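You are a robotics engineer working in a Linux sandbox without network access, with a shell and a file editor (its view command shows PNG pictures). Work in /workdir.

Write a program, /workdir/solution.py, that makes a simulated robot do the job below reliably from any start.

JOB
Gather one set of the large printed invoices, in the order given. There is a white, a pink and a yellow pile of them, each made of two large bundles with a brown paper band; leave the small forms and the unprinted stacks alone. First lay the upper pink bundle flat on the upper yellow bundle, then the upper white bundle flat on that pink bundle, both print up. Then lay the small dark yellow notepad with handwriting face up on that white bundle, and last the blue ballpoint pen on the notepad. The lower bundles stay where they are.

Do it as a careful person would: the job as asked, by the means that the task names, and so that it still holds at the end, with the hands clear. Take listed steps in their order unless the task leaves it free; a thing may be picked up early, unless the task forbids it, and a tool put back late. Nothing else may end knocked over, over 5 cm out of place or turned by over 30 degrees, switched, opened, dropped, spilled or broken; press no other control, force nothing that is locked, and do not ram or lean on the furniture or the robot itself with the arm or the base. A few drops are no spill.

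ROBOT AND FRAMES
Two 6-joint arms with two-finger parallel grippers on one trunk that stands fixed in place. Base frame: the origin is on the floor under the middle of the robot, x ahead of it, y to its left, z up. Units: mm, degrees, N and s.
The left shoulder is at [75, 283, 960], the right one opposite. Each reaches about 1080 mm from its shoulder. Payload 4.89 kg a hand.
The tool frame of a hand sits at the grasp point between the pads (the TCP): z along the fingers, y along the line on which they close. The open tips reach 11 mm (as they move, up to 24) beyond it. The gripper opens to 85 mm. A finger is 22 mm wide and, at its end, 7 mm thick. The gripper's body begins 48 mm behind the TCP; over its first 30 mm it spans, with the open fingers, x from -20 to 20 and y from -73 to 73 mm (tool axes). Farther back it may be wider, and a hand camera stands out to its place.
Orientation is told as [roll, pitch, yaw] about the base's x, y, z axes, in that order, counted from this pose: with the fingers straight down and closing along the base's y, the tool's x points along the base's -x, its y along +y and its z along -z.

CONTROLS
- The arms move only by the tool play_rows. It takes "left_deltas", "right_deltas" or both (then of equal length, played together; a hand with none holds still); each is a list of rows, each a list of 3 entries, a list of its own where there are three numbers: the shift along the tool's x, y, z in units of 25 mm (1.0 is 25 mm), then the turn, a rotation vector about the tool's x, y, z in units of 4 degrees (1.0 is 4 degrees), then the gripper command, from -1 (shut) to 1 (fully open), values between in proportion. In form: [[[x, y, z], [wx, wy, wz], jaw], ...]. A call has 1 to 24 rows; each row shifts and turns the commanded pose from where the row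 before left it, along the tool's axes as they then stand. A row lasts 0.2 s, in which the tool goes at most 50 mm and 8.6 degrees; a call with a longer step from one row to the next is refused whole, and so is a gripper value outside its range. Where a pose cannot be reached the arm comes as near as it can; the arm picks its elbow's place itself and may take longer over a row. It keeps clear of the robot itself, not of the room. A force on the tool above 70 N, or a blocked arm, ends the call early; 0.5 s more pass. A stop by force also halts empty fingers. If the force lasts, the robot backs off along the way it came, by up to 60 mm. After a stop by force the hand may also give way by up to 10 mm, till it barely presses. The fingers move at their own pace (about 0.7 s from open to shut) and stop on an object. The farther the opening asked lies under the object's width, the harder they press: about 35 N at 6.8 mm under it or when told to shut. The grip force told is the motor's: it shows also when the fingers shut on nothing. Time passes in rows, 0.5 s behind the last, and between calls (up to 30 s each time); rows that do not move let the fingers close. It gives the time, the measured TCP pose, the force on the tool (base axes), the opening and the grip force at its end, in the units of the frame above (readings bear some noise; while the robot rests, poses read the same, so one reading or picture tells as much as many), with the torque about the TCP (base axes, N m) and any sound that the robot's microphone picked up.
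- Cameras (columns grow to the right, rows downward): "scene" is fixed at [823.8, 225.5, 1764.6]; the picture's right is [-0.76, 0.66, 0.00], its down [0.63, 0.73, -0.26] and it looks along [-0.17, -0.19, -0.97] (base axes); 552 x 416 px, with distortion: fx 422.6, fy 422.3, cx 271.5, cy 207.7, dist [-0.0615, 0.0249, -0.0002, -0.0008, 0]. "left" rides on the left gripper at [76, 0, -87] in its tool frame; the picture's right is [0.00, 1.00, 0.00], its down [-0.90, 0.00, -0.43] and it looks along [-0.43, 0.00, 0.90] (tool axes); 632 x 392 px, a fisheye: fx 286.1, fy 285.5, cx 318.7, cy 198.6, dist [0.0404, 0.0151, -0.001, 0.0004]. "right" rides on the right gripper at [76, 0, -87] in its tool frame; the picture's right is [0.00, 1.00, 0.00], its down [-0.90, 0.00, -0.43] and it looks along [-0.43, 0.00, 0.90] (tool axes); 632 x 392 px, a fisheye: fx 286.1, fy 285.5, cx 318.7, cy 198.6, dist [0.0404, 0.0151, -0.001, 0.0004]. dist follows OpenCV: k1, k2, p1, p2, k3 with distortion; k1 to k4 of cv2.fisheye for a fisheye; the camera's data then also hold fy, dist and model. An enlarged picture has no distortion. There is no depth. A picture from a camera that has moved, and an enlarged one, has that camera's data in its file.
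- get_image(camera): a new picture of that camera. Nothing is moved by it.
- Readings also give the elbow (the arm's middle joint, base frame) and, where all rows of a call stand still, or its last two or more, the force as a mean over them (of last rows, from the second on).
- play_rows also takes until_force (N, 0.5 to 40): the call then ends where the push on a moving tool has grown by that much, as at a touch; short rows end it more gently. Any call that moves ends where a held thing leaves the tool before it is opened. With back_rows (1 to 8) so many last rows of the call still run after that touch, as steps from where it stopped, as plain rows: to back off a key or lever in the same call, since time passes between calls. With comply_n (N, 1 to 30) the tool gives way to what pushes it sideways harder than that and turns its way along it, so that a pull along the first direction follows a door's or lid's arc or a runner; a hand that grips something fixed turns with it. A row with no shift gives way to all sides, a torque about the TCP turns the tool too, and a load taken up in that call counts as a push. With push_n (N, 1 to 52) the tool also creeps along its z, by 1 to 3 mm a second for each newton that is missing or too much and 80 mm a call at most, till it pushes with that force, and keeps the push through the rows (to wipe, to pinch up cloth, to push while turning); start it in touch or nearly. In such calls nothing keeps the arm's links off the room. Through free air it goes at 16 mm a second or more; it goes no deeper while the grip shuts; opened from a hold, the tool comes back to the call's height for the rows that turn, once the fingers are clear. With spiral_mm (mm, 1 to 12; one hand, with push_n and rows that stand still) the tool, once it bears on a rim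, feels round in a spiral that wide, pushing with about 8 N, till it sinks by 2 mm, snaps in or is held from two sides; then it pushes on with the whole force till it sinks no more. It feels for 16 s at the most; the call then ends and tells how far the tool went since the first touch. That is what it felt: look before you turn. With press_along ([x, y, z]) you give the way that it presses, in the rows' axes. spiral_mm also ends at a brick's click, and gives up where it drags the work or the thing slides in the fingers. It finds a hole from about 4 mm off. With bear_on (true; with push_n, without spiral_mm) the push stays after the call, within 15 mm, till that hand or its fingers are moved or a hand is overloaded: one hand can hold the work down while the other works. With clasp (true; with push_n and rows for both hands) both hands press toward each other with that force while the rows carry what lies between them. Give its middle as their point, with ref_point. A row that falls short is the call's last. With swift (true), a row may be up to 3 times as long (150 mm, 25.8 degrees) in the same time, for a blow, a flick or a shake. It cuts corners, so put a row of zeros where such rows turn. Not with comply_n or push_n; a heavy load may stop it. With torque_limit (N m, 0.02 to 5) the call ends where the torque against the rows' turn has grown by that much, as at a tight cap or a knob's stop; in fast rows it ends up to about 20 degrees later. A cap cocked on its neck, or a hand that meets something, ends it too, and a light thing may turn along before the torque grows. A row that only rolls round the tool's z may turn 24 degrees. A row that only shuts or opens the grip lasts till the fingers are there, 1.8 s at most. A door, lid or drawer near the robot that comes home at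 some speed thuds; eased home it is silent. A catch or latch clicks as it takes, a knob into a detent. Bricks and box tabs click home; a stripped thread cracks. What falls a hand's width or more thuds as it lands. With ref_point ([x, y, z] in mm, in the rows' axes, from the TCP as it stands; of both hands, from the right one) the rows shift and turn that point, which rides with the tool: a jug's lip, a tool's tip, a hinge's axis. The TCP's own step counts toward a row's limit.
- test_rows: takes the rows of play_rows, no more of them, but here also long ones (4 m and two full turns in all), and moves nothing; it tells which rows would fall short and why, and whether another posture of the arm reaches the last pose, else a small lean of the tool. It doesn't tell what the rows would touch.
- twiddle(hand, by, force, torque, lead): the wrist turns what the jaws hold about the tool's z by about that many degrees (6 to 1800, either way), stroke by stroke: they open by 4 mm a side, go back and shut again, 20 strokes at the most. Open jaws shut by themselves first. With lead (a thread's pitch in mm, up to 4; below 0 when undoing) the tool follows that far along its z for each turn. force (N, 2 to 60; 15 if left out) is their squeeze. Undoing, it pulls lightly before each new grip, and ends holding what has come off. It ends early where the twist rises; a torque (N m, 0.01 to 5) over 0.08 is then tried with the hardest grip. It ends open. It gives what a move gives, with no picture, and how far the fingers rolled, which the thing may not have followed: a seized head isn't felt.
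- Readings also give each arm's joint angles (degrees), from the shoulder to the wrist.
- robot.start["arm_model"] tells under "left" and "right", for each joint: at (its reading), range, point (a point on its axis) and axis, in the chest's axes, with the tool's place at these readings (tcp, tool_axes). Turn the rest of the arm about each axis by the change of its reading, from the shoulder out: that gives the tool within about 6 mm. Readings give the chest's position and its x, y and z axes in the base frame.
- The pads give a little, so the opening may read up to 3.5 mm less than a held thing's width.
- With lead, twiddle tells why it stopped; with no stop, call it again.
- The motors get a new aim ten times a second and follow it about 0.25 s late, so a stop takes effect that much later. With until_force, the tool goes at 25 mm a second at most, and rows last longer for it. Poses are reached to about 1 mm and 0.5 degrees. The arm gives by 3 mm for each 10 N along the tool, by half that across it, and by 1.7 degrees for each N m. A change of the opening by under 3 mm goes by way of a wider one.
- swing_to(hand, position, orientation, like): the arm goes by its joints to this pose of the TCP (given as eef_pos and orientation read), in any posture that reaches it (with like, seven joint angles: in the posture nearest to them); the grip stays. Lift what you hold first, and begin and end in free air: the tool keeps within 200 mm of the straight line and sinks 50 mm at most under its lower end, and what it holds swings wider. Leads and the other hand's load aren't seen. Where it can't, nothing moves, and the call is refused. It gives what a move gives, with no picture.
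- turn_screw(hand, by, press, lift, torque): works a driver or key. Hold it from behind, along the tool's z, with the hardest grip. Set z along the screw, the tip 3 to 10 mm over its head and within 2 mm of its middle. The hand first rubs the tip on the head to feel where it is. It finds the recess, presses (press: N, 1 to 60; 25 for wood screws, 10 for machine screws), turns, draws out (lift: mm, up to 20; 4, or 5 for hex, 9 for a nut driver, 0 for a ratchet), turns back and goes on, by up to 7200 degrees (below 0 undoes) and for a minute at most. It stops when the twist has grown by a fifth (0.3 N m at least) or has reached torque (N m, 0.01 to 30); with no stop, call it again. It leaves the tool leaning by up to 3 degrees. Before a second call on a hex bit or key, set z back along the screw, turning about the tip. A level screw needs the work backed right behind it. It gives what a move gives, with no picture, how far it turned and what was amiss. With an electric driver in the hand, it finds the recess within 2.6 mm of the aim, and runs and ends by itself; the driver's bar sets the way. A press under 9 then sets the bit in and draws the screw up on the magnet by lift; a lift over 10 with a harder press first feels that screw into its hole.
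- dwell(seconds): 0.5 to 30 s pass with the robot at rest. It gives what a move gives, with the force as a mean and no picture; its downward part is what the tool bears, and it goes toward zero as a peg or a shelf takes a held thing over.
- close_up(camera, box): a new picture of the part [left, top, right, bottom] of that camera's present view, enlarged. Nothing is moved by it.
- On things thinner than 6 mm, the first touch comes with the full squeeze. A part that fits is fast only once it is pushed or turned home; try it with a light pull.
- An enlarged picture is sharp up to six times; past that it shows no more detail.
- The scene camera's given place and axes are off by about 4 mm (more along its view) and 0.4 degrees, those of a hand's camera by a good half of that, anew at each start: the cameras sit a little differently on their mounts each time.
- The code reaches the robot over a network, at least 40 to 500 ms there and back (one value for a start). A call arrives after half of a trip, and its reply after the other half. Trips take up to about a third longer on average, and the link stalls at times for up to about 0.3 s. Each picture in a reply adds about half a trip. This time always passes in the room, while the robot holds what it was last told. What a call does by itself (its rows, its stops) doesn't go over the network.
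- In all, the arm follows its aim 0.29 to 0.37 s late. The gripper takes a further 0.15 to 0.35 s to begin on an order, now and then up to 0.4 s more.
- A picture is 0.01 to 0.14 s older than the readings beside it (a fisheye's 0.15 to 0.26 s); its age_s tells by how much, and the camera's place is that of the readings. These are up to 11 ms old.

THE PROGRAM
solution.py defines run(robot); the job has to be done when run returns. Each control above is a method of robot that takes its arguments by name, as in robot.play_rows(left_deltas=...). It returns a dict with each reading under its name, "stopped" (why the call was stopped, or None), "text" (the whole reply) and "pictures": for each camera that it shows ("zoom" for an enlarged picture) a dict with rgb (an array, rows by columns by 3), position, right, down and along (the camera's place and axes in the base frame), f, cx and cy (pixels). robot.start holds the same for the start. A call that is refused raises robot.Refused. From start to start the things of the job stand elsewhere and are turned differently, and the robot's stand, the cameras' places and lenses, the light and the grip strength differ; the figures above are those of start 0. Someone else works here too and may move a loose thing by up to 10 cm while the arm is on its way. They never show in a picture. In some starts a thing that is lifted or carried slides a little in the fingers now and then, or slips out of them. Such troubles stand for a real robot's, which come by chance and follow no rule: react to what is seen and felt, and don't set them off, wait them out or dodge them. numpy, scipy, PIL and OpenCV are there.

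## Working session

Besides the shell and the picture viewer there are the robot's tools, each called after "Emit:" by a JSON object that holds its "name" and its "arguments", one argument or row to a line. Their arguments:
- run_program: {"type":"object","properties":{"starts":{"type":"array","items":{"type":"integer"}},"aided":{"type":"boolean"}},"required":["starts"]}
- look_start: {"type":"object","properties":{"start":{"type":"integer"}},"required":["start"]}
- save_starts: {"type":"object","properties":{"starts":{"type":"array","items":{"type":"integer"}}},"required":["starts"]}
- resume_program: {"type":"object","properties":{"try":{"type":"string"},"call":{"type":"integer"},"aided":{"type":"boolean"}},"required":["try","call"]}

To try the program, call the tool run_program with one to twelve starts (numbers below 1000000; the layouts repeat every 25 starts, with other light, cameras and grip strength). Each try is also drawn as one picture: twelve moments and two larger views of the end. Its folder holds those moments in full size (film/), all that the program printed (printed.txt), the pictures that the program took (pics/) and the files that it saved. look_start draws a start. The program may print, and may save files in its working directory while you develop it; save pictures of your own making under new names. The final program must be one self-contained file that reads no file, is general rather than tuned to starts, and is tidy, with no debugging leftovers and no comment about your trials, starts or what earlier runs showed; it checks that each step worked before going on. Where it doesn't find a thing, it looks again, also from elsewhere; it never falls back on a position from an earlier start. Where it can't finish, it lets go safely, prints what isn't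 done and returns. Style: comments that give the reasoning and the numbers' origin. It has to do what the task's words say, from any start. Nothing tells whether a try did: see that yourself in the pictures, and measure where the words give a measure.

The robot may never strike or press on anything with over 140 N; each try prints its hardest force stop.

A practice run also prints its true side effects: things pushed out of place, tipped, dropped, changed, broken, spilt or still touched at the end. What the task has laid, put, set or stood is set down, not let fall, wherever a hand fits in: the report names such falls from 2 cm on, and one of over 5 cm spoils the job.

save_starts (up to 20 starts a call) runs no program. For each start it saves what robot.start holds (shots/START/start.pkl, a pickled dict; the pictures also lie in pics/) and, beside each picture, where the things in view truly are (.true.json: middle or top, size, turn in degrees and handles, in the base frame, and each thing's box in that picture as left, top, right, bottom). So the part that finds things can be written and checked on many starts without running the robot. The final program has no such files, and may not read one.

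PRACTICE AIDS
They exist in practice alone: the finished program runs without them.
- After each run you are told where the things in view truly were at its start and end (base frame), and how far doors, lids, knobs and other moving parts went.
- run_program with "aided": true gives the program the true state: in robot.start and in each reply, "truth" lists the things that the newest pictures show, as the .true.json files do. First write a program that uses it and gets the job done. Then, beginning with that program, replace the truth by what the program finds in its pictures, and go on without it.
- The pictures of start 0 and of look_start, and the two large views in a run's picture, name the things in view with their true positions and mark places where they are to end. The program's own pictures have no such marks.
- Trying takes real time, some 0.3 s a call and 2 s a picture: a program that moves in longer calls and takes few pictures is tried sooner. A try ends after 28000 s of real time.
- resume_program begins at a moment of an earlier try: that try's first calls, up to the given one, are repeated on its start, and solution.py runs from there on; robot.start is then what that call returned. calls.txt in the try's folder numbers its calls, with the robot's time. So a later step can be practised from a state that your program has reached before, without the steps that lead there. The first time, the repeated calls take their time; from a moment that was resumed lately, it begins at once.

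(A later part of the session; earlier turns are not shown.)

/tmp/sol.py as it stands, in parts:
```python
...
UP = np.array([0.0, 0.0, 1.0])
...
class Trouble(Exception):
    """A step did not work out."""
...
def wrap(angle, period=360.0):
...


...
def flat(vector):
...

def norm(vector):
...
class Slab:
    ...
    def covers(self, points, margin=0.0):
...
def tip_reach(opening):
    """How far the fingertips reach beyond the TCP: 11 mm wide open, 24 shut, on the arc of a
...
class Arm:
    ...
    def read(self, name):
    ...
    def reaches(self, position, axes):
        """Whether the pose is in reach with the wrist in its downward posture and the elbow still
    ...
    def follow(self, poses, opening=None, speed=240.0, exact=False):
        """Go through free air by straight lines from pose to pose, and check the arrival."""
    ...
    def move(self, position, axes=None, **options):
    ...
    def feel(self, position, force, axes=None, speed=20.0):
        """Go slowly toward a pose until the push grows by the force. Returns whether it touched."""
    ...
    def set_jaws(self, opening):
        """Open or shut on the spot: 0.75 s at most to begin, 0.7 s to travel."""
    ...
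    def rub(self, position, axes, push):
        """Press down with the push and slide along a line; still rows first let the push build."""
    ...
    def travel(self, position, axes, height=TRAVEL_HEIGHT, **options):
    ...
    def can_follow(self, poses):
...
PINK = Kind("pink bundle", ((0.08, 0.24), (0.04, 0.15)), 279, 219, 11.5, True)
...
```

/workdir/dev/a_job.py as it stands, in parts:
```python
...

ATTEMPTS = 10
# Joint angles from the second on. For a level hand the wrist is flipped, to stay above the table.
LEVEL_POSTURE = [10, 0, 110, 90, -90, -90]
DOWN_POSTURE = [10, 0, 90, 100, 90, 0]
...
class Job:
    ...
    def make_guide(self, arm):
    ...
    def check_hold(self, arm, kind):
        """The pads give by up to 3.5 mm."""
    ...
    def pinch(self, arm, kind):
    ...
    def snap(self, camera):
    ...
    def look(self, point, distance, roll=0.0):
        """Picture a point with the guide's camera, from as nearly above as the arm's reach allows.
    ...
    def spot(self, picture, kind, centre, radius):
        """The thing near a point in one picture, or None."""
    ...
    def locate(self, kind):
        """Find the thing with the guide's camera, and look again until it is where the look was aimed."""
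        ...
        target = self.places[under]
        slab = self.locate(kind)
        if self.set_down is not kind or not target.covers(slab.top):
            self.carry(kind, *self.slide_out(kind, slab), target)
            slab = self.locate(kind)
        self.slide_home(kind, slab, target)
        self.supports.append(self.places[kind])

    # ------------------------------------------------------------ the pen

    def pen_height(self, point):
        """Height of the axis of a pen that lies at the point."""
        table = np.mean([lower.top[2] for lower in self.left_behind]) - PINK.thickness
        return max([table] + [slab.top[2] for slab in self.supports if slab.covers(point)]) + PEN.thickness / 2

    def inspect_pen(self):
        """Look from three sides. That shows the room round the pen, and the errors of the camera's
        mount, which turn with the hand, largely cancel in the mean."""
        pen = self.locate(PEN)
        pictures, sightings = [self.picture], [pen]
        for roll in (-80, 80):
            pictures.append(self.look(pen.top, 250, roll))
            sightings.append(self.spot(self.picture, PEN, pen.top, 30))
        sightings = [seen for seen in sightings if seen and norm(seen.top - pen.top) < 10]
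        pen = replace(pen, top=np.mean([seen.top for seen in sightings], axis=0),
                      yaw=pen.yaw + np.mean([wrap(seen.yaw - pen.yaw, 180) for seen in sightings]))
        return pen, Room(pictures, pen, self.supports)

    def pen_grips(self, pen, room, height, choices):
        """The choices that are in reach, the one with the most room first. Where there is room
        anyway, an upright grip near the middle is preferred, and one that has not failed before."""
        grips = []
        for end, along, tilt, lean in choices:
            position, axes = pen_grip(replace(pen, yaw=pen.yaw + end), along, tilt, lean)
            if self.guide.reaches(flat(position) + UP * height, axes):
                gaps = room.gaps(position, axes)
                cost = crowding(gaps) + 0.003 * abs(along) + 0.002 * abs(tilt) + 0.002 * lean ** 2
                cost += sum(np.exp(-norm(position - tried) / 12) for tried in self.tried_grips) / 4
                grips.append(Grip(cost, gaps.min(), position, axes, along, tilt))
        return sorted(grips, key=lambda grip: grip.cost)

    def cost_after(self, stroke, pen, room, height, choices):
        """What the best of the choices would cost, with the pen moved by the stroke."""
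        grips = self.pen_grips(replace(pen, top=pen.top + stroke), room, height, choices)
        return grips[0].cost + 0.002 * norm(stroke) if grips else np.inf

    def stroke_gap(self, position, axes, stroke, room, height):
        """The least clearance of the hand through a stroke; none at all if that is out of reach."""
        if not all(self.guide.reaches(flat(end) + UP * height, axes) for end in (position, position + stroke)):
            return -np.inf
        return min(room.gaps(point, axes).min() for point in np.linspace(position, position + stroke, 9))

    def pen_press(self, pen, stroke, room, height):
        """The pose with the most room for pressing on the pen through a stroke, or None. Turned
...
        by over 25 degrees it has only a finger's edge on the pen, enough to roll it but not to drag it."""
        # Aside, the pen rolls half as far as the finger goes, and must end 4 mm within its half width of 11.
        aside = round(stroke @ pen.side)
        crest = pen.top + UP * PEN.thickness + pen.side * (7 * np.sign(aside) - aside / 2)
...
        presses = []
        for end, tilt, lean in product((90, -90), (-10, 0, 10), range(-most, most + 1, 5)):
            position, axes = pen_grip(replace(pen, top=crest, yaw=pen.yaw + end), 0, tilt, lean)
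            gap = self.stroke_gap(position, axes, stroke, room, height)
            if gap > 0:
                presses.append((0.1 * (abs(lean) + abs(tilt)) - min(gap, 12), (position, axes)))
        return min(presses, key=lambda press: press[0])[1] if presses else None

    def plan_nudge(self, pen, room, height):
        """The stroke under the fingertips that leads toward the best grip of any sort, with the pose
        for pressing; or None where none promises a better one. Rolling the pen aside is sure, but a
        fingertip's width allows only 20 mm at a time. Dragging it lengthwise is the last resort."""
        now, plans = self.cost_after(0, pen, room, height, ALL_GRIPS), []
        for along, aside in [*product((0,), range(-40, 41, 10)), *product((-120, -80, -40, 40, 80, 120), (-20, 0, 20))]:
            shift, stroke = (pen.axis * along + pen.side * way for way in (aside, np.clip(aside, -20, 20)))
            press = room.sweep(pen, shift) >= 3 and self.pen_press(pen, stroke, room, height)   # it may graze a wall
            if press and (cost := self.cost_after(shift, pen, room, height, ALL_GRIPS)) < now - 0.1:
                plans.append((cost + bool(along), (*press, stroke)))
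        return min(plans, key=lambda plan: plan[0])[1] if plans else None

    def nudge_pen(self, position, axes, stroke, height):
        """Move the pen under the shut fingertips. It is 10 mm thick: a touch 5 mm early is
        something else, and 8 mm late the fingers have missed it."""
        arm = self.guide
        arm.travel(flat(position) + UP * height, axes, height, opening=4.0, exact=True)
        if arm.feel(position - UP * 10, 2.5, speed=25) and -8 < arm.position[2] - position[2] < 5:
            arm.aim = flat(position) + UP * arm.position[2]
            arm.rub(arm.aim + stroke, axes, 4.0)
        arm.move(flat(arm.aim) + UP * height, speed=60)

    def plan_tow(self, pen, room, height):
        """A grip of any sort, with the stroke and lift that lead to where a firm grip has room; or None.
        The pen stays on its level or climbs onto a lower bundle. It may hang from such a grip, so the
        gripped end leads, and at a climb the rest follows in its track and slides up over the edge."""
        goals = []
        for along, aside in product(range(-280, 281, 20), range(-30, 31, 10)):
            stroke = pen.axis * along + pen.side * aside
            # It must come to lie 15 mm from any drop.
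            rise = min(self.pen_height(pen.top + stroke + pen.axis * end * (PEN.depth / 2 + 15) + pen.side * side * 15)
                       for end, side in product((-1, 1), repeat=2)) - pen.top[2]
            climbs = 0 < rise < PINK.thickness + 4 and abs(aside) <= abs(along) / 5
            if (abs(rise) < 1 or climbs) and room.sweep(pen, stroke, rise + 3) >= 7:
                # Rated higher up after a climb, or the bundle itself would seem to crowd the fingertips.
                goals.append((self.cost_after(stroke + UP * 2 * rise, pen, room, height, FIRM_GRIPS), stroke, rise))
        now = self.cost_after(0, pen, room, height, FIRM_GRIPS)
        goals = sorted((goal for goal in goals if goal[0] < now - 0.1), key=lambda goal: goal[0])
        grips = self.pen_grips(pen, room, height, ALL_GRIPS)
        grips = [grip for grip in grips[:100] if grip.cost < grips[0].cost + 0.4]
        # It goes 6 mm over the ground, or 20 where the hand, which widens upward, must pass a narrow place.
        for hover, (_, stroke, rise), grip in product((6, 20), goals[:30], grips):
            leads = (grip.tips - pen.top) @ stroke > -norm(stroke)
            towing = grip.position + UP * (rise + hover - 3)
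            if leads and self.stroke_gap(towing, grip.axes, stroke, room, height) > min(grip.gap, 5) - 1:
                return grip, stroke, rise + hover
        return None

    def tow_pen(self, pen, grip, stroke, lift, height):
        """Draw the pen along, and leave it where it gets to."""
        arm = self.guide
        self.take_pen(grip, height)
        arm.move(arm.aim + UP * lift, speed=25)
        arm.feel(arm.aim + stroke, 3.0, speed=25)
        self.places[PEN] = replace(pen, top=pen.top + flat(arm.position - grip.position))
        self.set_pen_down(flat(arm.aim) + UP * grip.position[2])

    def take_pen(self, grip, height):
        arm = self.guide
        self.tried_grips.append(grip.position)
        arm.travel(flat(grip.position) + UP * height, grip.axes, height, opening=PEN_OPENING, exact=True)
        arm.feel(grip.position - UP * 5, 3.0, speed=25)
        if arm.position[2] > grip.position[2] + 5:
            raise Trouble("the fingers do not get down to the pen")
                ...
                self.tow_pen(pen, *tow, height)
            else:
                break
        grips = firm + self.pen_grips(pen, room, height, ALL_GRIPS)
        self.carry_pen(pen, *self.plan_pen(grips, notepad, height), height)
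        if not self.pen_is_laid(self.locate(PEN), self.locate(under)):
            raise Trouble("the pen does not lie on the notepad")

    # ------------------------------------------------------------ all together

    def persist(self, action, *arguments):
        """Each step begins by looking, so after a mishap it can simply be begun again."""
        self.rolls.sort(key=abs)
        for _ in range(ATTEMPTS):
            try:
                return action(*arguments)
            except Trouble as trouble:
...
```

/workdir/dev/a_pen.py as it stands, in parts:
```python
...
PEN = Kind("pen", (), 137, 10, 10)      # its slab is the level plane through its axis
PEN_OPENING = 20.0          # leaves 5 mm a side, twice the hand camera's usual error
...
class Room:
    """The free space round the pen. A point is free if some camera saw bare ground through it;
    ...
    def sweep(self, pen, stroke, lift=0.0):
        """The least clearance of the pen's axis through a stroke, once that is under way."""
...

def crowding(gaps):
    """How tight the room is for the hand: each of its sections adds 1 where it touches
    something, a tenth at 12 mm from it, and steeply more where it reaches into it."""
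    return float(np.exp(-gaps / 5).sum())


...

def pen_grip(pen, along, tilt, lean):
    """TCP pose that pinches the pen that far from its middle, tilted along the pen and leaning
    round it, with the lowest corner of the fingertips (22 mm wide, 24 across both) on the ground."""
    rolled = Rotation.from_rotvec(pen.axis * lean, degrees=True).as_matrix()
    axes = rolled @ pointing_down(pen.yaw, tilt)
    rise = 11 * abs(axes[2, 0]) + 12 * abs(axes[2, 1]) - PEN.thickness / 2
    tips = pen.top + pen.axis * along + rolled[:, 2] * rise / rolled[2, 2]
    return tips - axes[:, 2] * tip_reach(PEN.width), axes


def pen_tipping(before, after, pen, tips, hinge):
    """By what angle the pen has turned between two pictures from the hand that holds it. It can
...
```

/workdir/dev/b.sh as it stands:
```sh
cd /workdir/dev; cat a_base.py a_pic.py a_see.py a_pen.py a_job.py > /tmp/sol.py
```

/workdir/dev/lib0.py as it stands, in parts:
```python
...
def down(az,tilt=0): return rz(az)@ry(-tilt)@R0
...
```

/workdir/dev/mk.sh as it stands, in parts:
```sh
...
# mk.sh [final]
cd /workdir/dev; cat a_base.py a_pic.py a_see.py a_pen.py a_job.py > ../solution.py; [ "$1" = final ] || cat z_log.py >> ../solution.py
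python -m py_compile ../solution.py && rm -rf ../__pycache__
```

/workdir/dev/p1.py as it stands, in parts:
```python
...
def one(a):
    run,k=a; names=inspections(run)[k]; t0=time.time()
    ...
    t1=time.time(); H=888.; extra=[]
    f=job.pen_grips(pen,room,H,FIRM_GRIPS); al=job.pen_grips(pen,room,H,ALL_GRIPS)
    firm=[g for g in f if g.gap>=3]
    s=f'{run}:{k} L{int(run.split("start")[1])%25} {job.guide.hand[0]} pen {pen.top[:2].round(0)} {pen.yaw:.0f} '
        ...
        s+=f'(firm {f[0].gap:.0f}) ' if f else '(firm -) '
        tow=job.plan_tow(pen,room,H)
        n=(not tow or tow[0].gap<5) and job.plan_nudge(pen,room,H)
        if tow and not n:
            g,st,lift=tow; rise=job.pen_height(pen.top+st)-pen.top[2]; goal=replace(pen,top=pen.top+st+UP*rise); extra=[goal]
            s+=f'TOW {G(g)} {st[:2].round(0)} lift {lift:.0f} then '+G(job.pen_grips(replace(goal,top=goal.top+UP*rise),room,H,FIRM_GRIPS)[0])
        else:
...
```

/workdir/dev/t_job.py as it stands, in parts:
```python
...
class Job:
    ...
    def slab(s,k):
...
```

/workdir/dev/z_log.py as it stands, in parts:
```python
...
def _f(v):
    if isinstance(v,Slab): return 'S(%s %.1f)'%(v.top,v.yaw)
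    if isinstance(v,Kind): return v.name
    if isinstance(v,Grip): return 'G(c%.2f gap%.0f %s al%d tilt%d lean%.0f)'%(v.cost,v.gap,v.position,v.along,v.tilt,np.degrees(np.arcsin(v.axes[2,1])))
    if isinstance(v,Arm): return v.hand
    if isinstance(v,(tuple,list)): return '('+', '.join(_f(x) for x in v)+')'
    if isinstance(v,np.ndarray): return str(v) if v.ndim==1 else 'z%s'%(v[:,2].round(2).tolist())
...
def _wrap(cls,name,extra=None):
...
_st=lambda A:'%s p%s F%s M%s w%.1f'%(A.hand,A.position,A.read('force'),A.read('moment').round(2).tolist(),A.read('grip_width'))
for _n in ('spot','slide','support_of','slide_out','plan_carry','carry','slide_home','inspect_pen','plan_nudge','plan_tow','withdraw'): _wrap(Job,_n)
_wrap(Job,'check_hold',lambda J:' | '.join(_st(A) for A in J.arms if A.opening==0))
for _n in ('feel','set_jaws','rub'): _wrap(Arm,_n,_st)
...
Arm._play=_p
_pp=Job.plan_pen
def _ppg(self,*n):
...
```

```bash
cd /workdir/dev; python p1.py 041/157:0 031/150 031/151 031/152 031/153:* 031/156 031/157:1,8 013/40 024/7:1 042/183:* | sed 's/ \[[0-9]*+[0-9]*s\]$//' > /tmp/before.txt
cp a_job.py /tmp/a_job_042.py; cp a_pen.py /tmp/a_pen_042.py
python - <<'EOF'
s=open('a_job.py').read()
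def rep(a,b):
    global s
    assert s.count(a)==1,(s.count(a),a)
    s=s.replace(a,b)
a=s.index('    # ------------------------------------------------------------ the pen'); b=s.index('    # ------------------------------------------------------------ all together')
s=s[:a]+'''    # ------------------------------------------------------------ the pen

    def pen_height(self, point):
        """Height of the axis of a pen that lies at the point."""
        table = np.mean([lower.top[2] for lower in self.left_behind]) - PINK.thickness
        return max([table] + [slab.top[2] for slab in self.supports if slab.covers(point)]) + PEN.thickness / 2

    def inspect_pen(self, notepad):
        """Look from three sides. That shows the room round the pen, and the errors of the camera's
        mount, which turn with the hand, largely cancel in the mean."""
        pen = self.locate(PEN)
        pictures, sightings = [self.picture], [pen]
        for roll in (-80, 80):
            pictures.append(self.look(pen.top, 250, roll))
            sightings.append(self.spot(self.picture, PEN, pen.top, 30))
        sightings = [seen for seen in sightings if seen and norm(seen.top - pen.top) < 10]
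        pen = replace(pen, top=np.mean([seen.top for seen in sightings], axis=0),
                      yaw=pen.yaw + np.mean([wrap(seen.yaw - pen.yaw, 180) for seen in sightings]))
        # The tips reach 24 mm beyond the TCP; they keep 25 mm over all that the pen may swing across.
        way = np.linspace(pen.top, notepad.top, 10)
        height = 49 + max(slab.top[2] for slab in self.supports if slab.covers(way, 120).any())
        return PenPlanner(self.guide, pen, Room(pictures, pen, self.supports), height, self.tried_grips)

    def nudge_pen(self, plan, position, axes, stroke):
        """Move the pen under the shut fingertips. It is 10 mm thick: a touch 5 mm early is
        something else, and 8 mm late the fingers have missed it."""
        arm = self.guide
        arm.travel(flat(position) + UP * plan.height, axes, plan.height, opening=4.0, exact=True)
        if arm.feel(position - UP * 10, 2.5, speed=25) and -8 < arm.position[2] - position[2] < 5:
            arm.aim = flat(position) + UP * arm.position[2]
            arm.rub(arm.aim + stroke, axes, 4.0)
        arm.move(flat(arm.aim) + UP * plan.height, speed=60)

    def take_pen(self, plan, grip):
        arm = self.guide
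        self.tried_grips.append(grip.position)
        arm.travel(flat(grip.position) + UP * plan.height, grip.axes, plan.height, opening=PEN_OPENING, exact=True)
        arm.feel(grip.position - UP * 5, 3.0, speed=25)
        if arm.position[2] > grip.position[2] + 5:
            raise Trouble("the fingers do not get down to the pen")
        self.kept_off = None
        # The lower finger of a leaning hand rises as it shuts by 5 mm; the hand follows it down.
        arm.aim = flat(grip.position) + UP * (arm.position[2] - 5 * abs(grip.axes[2, 1]))
        self.pinch(arm, PEN)

    def set_pen_down(self, position):
        arm = self.guide
        if not arm.feel(position - UP * 8, 2.5, speed=12):
            raise Trouble("there is nothing under the pen to set it on")
        arm.aim = arm.aim + UP      # eases the push, so that the opening fingers do not scrape
        arm.set_jaws(30.0)
        arm.move(arm.aim + UP * 60, speed=60)

    def tow_pen(self, plan, grip, stroke, lift):
        """Draw the pen along, and leave it where it gets to."""
        arm = self.guide
        self.take_pen(plan, grip)
        arm.move(arm.aim + UP * lift, speed=25)
        arm.feel(arm.aim + stroke, 3.0, speed=25)
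        self.places[PEN] = replace(plan.pen, top=plan.pen.top + flat(arm.position - grip.position))
        self.set_pen_down(flat(arm.aim) + UP * grip.position[2])

    def carry_pen(self, plan, grip, route, release):
        """Bring the pen to the notepad and set it down. It weighs too little to be felt, so the
        camera checks that it stays level: a hanging end would plough the stack away. At 9 degrees
        an end hangs 17 mm low at most, half the room that the slope leaves it."""
        arm, pen, (lift, *over, slope) = self.guide, plan.pen, route
        self.take_pen(plan, grip)
        gripped, position, axes = self.snap(arm.hand), arm.position, arm.axes
        tips = position + axes[:, 2] * tip_reach(PEN.width)
        try:
            for poses, speed in (([lift], 60), (over, 130)):
                arm.follow(poses, speed=speed)
                self.check_hold(arm, PEN)
                if abs(pen_tipping(gripped, self.snap(arm.hand), pen, tips, axes[:, 1])) >= 9:
                    raise Trouble("the pen has tipped in the fingers")
            arm.move(*slope, speed=130, exact=True)
            self.check_hold(arm, PEN)
            self.set_pen_down(release)
        finally:
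            middle = arm.position + arm.axes @ axes.T @ (pen.top - position)
            self.places[PEN] = replace(pen, top=flat(middle) + UP * self.pen_height(middle))
        self.set_down = PEN

    def pen_is_laid(self, pen, notepad):
        return notepad.covers(pen.top, -25) and notepad.covers([pen.front, 2 * pen.top - pen.front], 12).all()

    def lay_pen(self, _, under):
        notepad, pen = self.places[under], self.locate(PEN)
        if self.set_down is PEN and self.pen_is_laid(pen, notepad):
            return
        # The pen goes in one hand all the way. Take the arm whose longer reach is the shorter,
        # unless that one has just failed to get down to the pen.
        arm = min((arm for arm in self.arms if arm is not self.kept_off),
                  key=lambda arm: max(norm(flat(end.top - arm.base)) for end in (pen, notepad)))
        self.kept_off = arm
        self.make_guide(arm)
        # Work it out into the open until there is room for a firm grip; failing that, any grip must do.
        plan = self.inspect_pen(notepad)
        for _ in range(PEN_MOVES):
            if plan.firm_grips(SAFE_GAP):
                break
            tow = plan.tow(self.pen_height)
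            nudge = (not tow or tow[0].gap < FAIR_GAP) and plan.nudge()
            if nudge:
                self.nudge_pen(plan, *nudge)
            elif tow:
                self.tow_pen(plan, *tow)
            else:
                break
            plan = self.inspect_pen(notepad)
        self.carry_pen(plan, *plan.carry(notepad))
        if not self.pen_is_laid(self.locate(PEN), self.locate(under)):
            raise Trouble("the pen does not lie on the notepad")

'''+s[b:]
rep("ATTEMPTS = 10\n","ATTEMPTS = 10\nPEN_MOVES = 7               # nudges and tows in one attempt; a nudge gains about 10 mm\n")
open('a_job.py','w').write(s)

s=open('a_pen.py').read()
a=s.index('def crowding('); b=s.index('def pen_grip(')
s=s[:a]+s[b:]
s+='''

# ---------------------------------------------------------------- planning for the pen

# Ways to pinch the pen, as (end, along, tilt, lean); see pen_grip. Beyond 40 mm from the middle a pad
# may pinch the conical tip and shoot the pen away; beyond a lean of 12 degrees the upper finger would
# no longer reach below the pen's widest part. Only a grip near the middle with the pads' ends nearly
# level is firm: from the others the pen's weight may twist it out of the pads' corners.
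ALL_GRIPS = list(product((0, 180), range(-40, 41, 8), range(-40, 41, 5), (0, 6, -6, 12, -12)))
FIRM_GRIPS = [(end, along, tilt, lean) for end, along, tilt, lean in ALL_GRIPS
              if abs(along) <= 16 and abs(tilt) <= 20 and abs(along) / 16 + abs(tilt) / 20 + abs(lean) / 6 <= 1.5]
LEAST_GAP, FAIR_GAP, SAFE_GAP = 3.0, 5.0, 8.0       # round the hand; the camera may be 3 mm off


@dataclass
class Grip:
    """One such way, rated for a pen where it lies: its least clearance, and the TCP's pose."""
    cost: float
    gap: float
    position: np.ndarray
    axes: np.ndarray
    along: float
    tilt: float


@dataclass
class PenPlanner:
    """What an arm can do with the pen as it lies, coming down to it from the height."""
    arm: Arm
    pen: Slab
    room: Room
    height: float
    tried: list     # where it has been gripped before

    def in_reach(self, position, axes):
        return self.arm.reaches(flat(position) + UP * self.height, axes)

    def grips(self, choices, shift=0.0):
        """The choices that are in reach with the pen so shifted, the one with the most room first.
        Each section of the hand costs 1 where it touches something, a tenth at 12 mm from it, and
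        steeply more where it reaches into it. Where there is room anyway, an upright grip near the
        middle is preferred, and one that has not been tried."""
        grips = []
        for end, along, tilt, lean in choices:
            pen = replace(self.pen, top=self.pen.top + shift, yaw=self.pen.yaw + end)
            position, axes = pen_grip(pen, along, tilt, lean)
            if self.in_reach(position, axes):
                gaps = self.room.gaps(position, axes)
                cost = np.exp(-gaps / 5).sum() + 0.003 * abs(along) + 0.002 * abs(tilt) + 0.002 * lean ** 2
                cost += sum(np.exp(-norm(position - tried) / 12) for tried in self.tried) / 4
                grips.append(Grip(cost, gaps.min(), position, axes, along, tilt))
        return sorted(grips, key=lambda grip: grip.cost)

    def firm_grips(self, gap):
        return [grip for grip in self.grips(FIRM_GRIPS) if grip.gap >= gap]

    def cost_after(self, shift, choices):
        """What the best of the choices would cost, the shift included."""
        grips = self.grips(choices, shift)
        return grips[0].cost + 0.002 * norm(shift) if grips else np.inf

    def stroke_gap(self, position, axes, stroke):
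        """The least clearance of the hand through a stroke; none at all if that is out of reach."""
        if not (self.in_reach(position, axes) and self.in_reach(position + stroke, axes)):
            return -np.inf
        return min(self.room.gaps(point, axes).min() for point in np.linspace(position, position + stroke, 9))

    def press(self, stroke):
        """The pose with the most room for pressing on the pen through a stroke, or None. Turned
        across the pen, the hand is 40 mm wide, not 130, so it gets in close beside a wall. Leaning
        by over 25 degrees it has only a finger's edge on the pen, enough to roll it but not to drag it."""
        pen, presses = self.pen, []
        # Aside, the pen rolls half as far as the finger goes, and must end 4 mm within its half width of 11.
        aside = round(stroke @ pen.side)
        crest = pen.top + UP * PEN.thickness + pen.side * (7 * np.sign(aside) - aside / 2)
        most = 35 if abs(stroke @ pen.axis) < 1 else 25
        for end, tilt, lean in product((90, -90), (-10, 0, 10), range(-most, most + 1, 5)):
            position, axes = pen_grip(replace(pen, top=crest, yaw=pen.yaw + end), 0, tilt, lean)
            gap = self.stroke_gap(position, axes, stroke)
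            if gap > 0:
                presses.append((0.1 * (abs(lean) + abs(tilt)) - min(gap, 12), (position, axes)))
        return min(presses, key=lambda press: press[0])[1] if presses else None

    def nudge(self):
        """The pose for pressing and the stroke that lead toward the best grip of any sort, or None
        where no stroke promises a better one. Rolling the pen aside is sure, but a fingertip's width
        allows only 20 mm at a time. Dragging it lengthwise is the last resort."""
        pen, now, plans = self.pen, self.cost_after(0.0, ALL_GRIPS), []
        for along, aside in [*product((0,), range(-40, 41, 10)), *product((-120, -80, -40, 40, 80, 120), (-20, 0, 20))]:
            shift, stroke = (pen.axis * along + pen.side * way for way in (aside, np.clip(aside, -20, 20)))
            press = self.room.sweep(pen, shift) >= 3 and self.press(stroke)     # it may graze a wall
            if press and (cost := self.cost_after(shift, ALL_GRIPS)) < now - 0.1:
                plans.append((cost + bool(along), (*press, stroke)))
        return min(plans, key=lambda plan: plan[0])[1] if plans else None

    def tow(self, lying_height):
        """A grip of any sort, with the stroke and lift that lead to where a firm grip has room; or None.
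        The pen stays on its level or climbs onto a lower bundle. It may hang from such a grip, so the
        gripped end leads, and at a climb the rest follows in its track and slides up over the edge."""
        pen, now, goals = self.pen, self.cost_after(0.0, FIRM_GRIPS), []
        corners = [pen.top + pen.axis * end * (PEN.depth / 2 + 15) + pen.side * side * 15    # it keeps off any drop
                   for end, side in product((-1, 1), repeat=2)]
        for along, aside in product(range(-280, 281, 20), range(-30, 31, 10)):
            stroke = pen.axis * along + pen.side * aside
            rise = min(lying_height(corner + stroke) for corner in corners) - pen.top[2]
            climbs = 0 < rise < PINK.thickness + 4 and abs(aside) <= abs(along) / 5
            if (abs(rise) < 1 or climbs) and self.room.sweep(pen, stroke, rise + 3) >= PEN.width / 2 + 2:
                # Rated higher up after a climb, or the bundle itself would seem to crowd the fingertips.
                goals.append((self.cost_after(stroke + UP * 2 * rise, FIRM_GRIPS), stroke, rise))
        goals = sorted((goal for goal in goals if goal[0] < now - 0.1), key=lambda goal: goal[0])
        grips = self.grips(ALL_GRIPS)
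        grips = [grip for grip in grips[:100] if grip.cost < grips[0].cost + 0.4]
        # It goes 6 mm over the ground, or 20 where the hand, which widens upward, must pass a narrow place.
        for hover, (_, stroke, rise), grip in product((6, 20), goals[:30], grips):
            tips = grip.position + grip.axes[:, 2] * tip_reach(PEN.width)
            leads = (tips - pen.top) @ stroke > -norm(stroke)
            towing = grip.position + UP * (rise + hover - LEAST_GAP)
            if leads and self.stroke_gap(towing, grip.axes, stroke) > min(grip.gap, FAIR_GAP) - 1:
                return grip, stroke, rise + hover
        return None

    def release(self, grip, notepad):
        """The pose that lays a pen so held on the notepad's middle, as nearly lengthwise as the
        arm reaches, or None."""
        for askew, lean, end in product((0, 10, -10, 20, -20, 30, -30, 40, -40), (0, 12, -12), (90, -90)):
            pen = replace(self.pen, top=notepad.top + UP * PEN.thickness / 2, yaw=notepad.yaw + end + askew)
            pose = pen_grip(pen, grip.along, grip.tilt, lean)
            if self.in_reach(*pose):
                return pose
        return None

    def carry(self, notepad):
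        """The best grip from which the arm gets to the notepad, the way there, and where it lets go.
        The way leads up, over the flat piles to 250 mm beside the notepad, and from there down a slope.
        A pen that slips on it lands where it can be picked up, and does not fall far onto the stack."""
        arm, height = self.arm, self.height
        for grip in self.firm_grips(SAFE_GAP) + self.firm_grips(LEAST_GAP) + self.grips(ALL_GRIPS)[:200]:
            release = self.release(grip, notepad)
            if release:
                start, (position, axes) = (grip.position, grip.axes), release
                beside = position + notepad.side * np.clip((grip.position - position) @ notepad.side, -250, 250)
                route = arm.route(start, (flat(beside) + UP * height, axes), height) + [(position + UP * 10, axes)]
                if arm.can_follow(arm.route((arm.aim, arm.aim_axes), start, height) + route):
                    return grip, route, position
        raise Trouble("the hand cannot reach both the pen and the notepad")
'''
open('a_pen.py','w').write(s)

s=open('z_log.py').read()
rep("'plan_nudge','plan_tow','withdraw'): _wrap(Job,_n)","'withdraw'): _wrap(Job,_n)\nfor _n in ('tow','nudge'): _wrap(PenPlanner,_n)")
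rep("    if isinstance(v,Kind): return v.name\n","    if isinstance(v,Kind): return v.name\n    if isinstance(v,PenPlanner): return _f(v.pen)+' h%.0f'%v.height\n    if callable(v): return ''\n")
s=s.replace('Job.plan_pen','PenPlanner.carry')
open('z_log.py','w').write(s)

s=open('p1.py').read()
rep("f=job.pen_grips(pen,room,H,FIRM_GRIPS); al=job.pen_grips(pen,room,H,ALL_GRIPS)","pl=PenPlanner(job.guide,pen,room,H,[]); f=pl.grips(FIRM_GRIPS); al=pl.grips(ALL_GRIPS)")
rep("firm=[g for g in f if g.gap>=3]","firm=pl.firm_grips(8)")
rep("job.plan_tow(pen,room,H)","pl.tow(job.pen_height)"); rep("job.plan_nudge(pen,room,H)","pl.nudge()")
rep("job.pen_grips(replace(goal,top=goal.top+UP*rise),room,H,FIRM_GRIPS)","pl.grips(FIRM_GRIPS,st+UP*2*rise)")
open('p1.py','w').write(s)
EOF
sh b.sh; awk 'length>120' /tmp/sol.py; python p1.py 041/157:0 031/150 031/151 031/152 031/153:* 031/156 031/157:1,8 013/40 024/7:1 042/183:* | sed 's/ \[[0-9]*+[0-9]*s\]$//' > /tmp/after.txt; diff /tmp/before.txt /tmp/after.txt; wc -l /tmp/after.txt /tmp/sol.py; ./mk.sh
```

```text
   12 /tmp/after.txt
 1286 /tmp/sol.py
 1298 total
```

```bash
cd /workdir && cat dev/mk.sh && wc -l dev/a_*.py solution.py
```

```text
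#!/bin/bash
# mk.sh [final]
cd /workdir/dev; cat a_base.py a_pic.py a_see.py a_pen.py a_job.py > ../solution.py; [ "$1" = final ] || cat z_log.py >> ../solution.py
python -m py_compile ../solution.py && rm -rf ../__pycache__
   275 dev/a_base.py
   487 dev/a_job.py
   267 dev/a_pen.py
    71 dev/a_pic.py
   186 dev/a_see.py
  1342 solution.py
  2628 total
```

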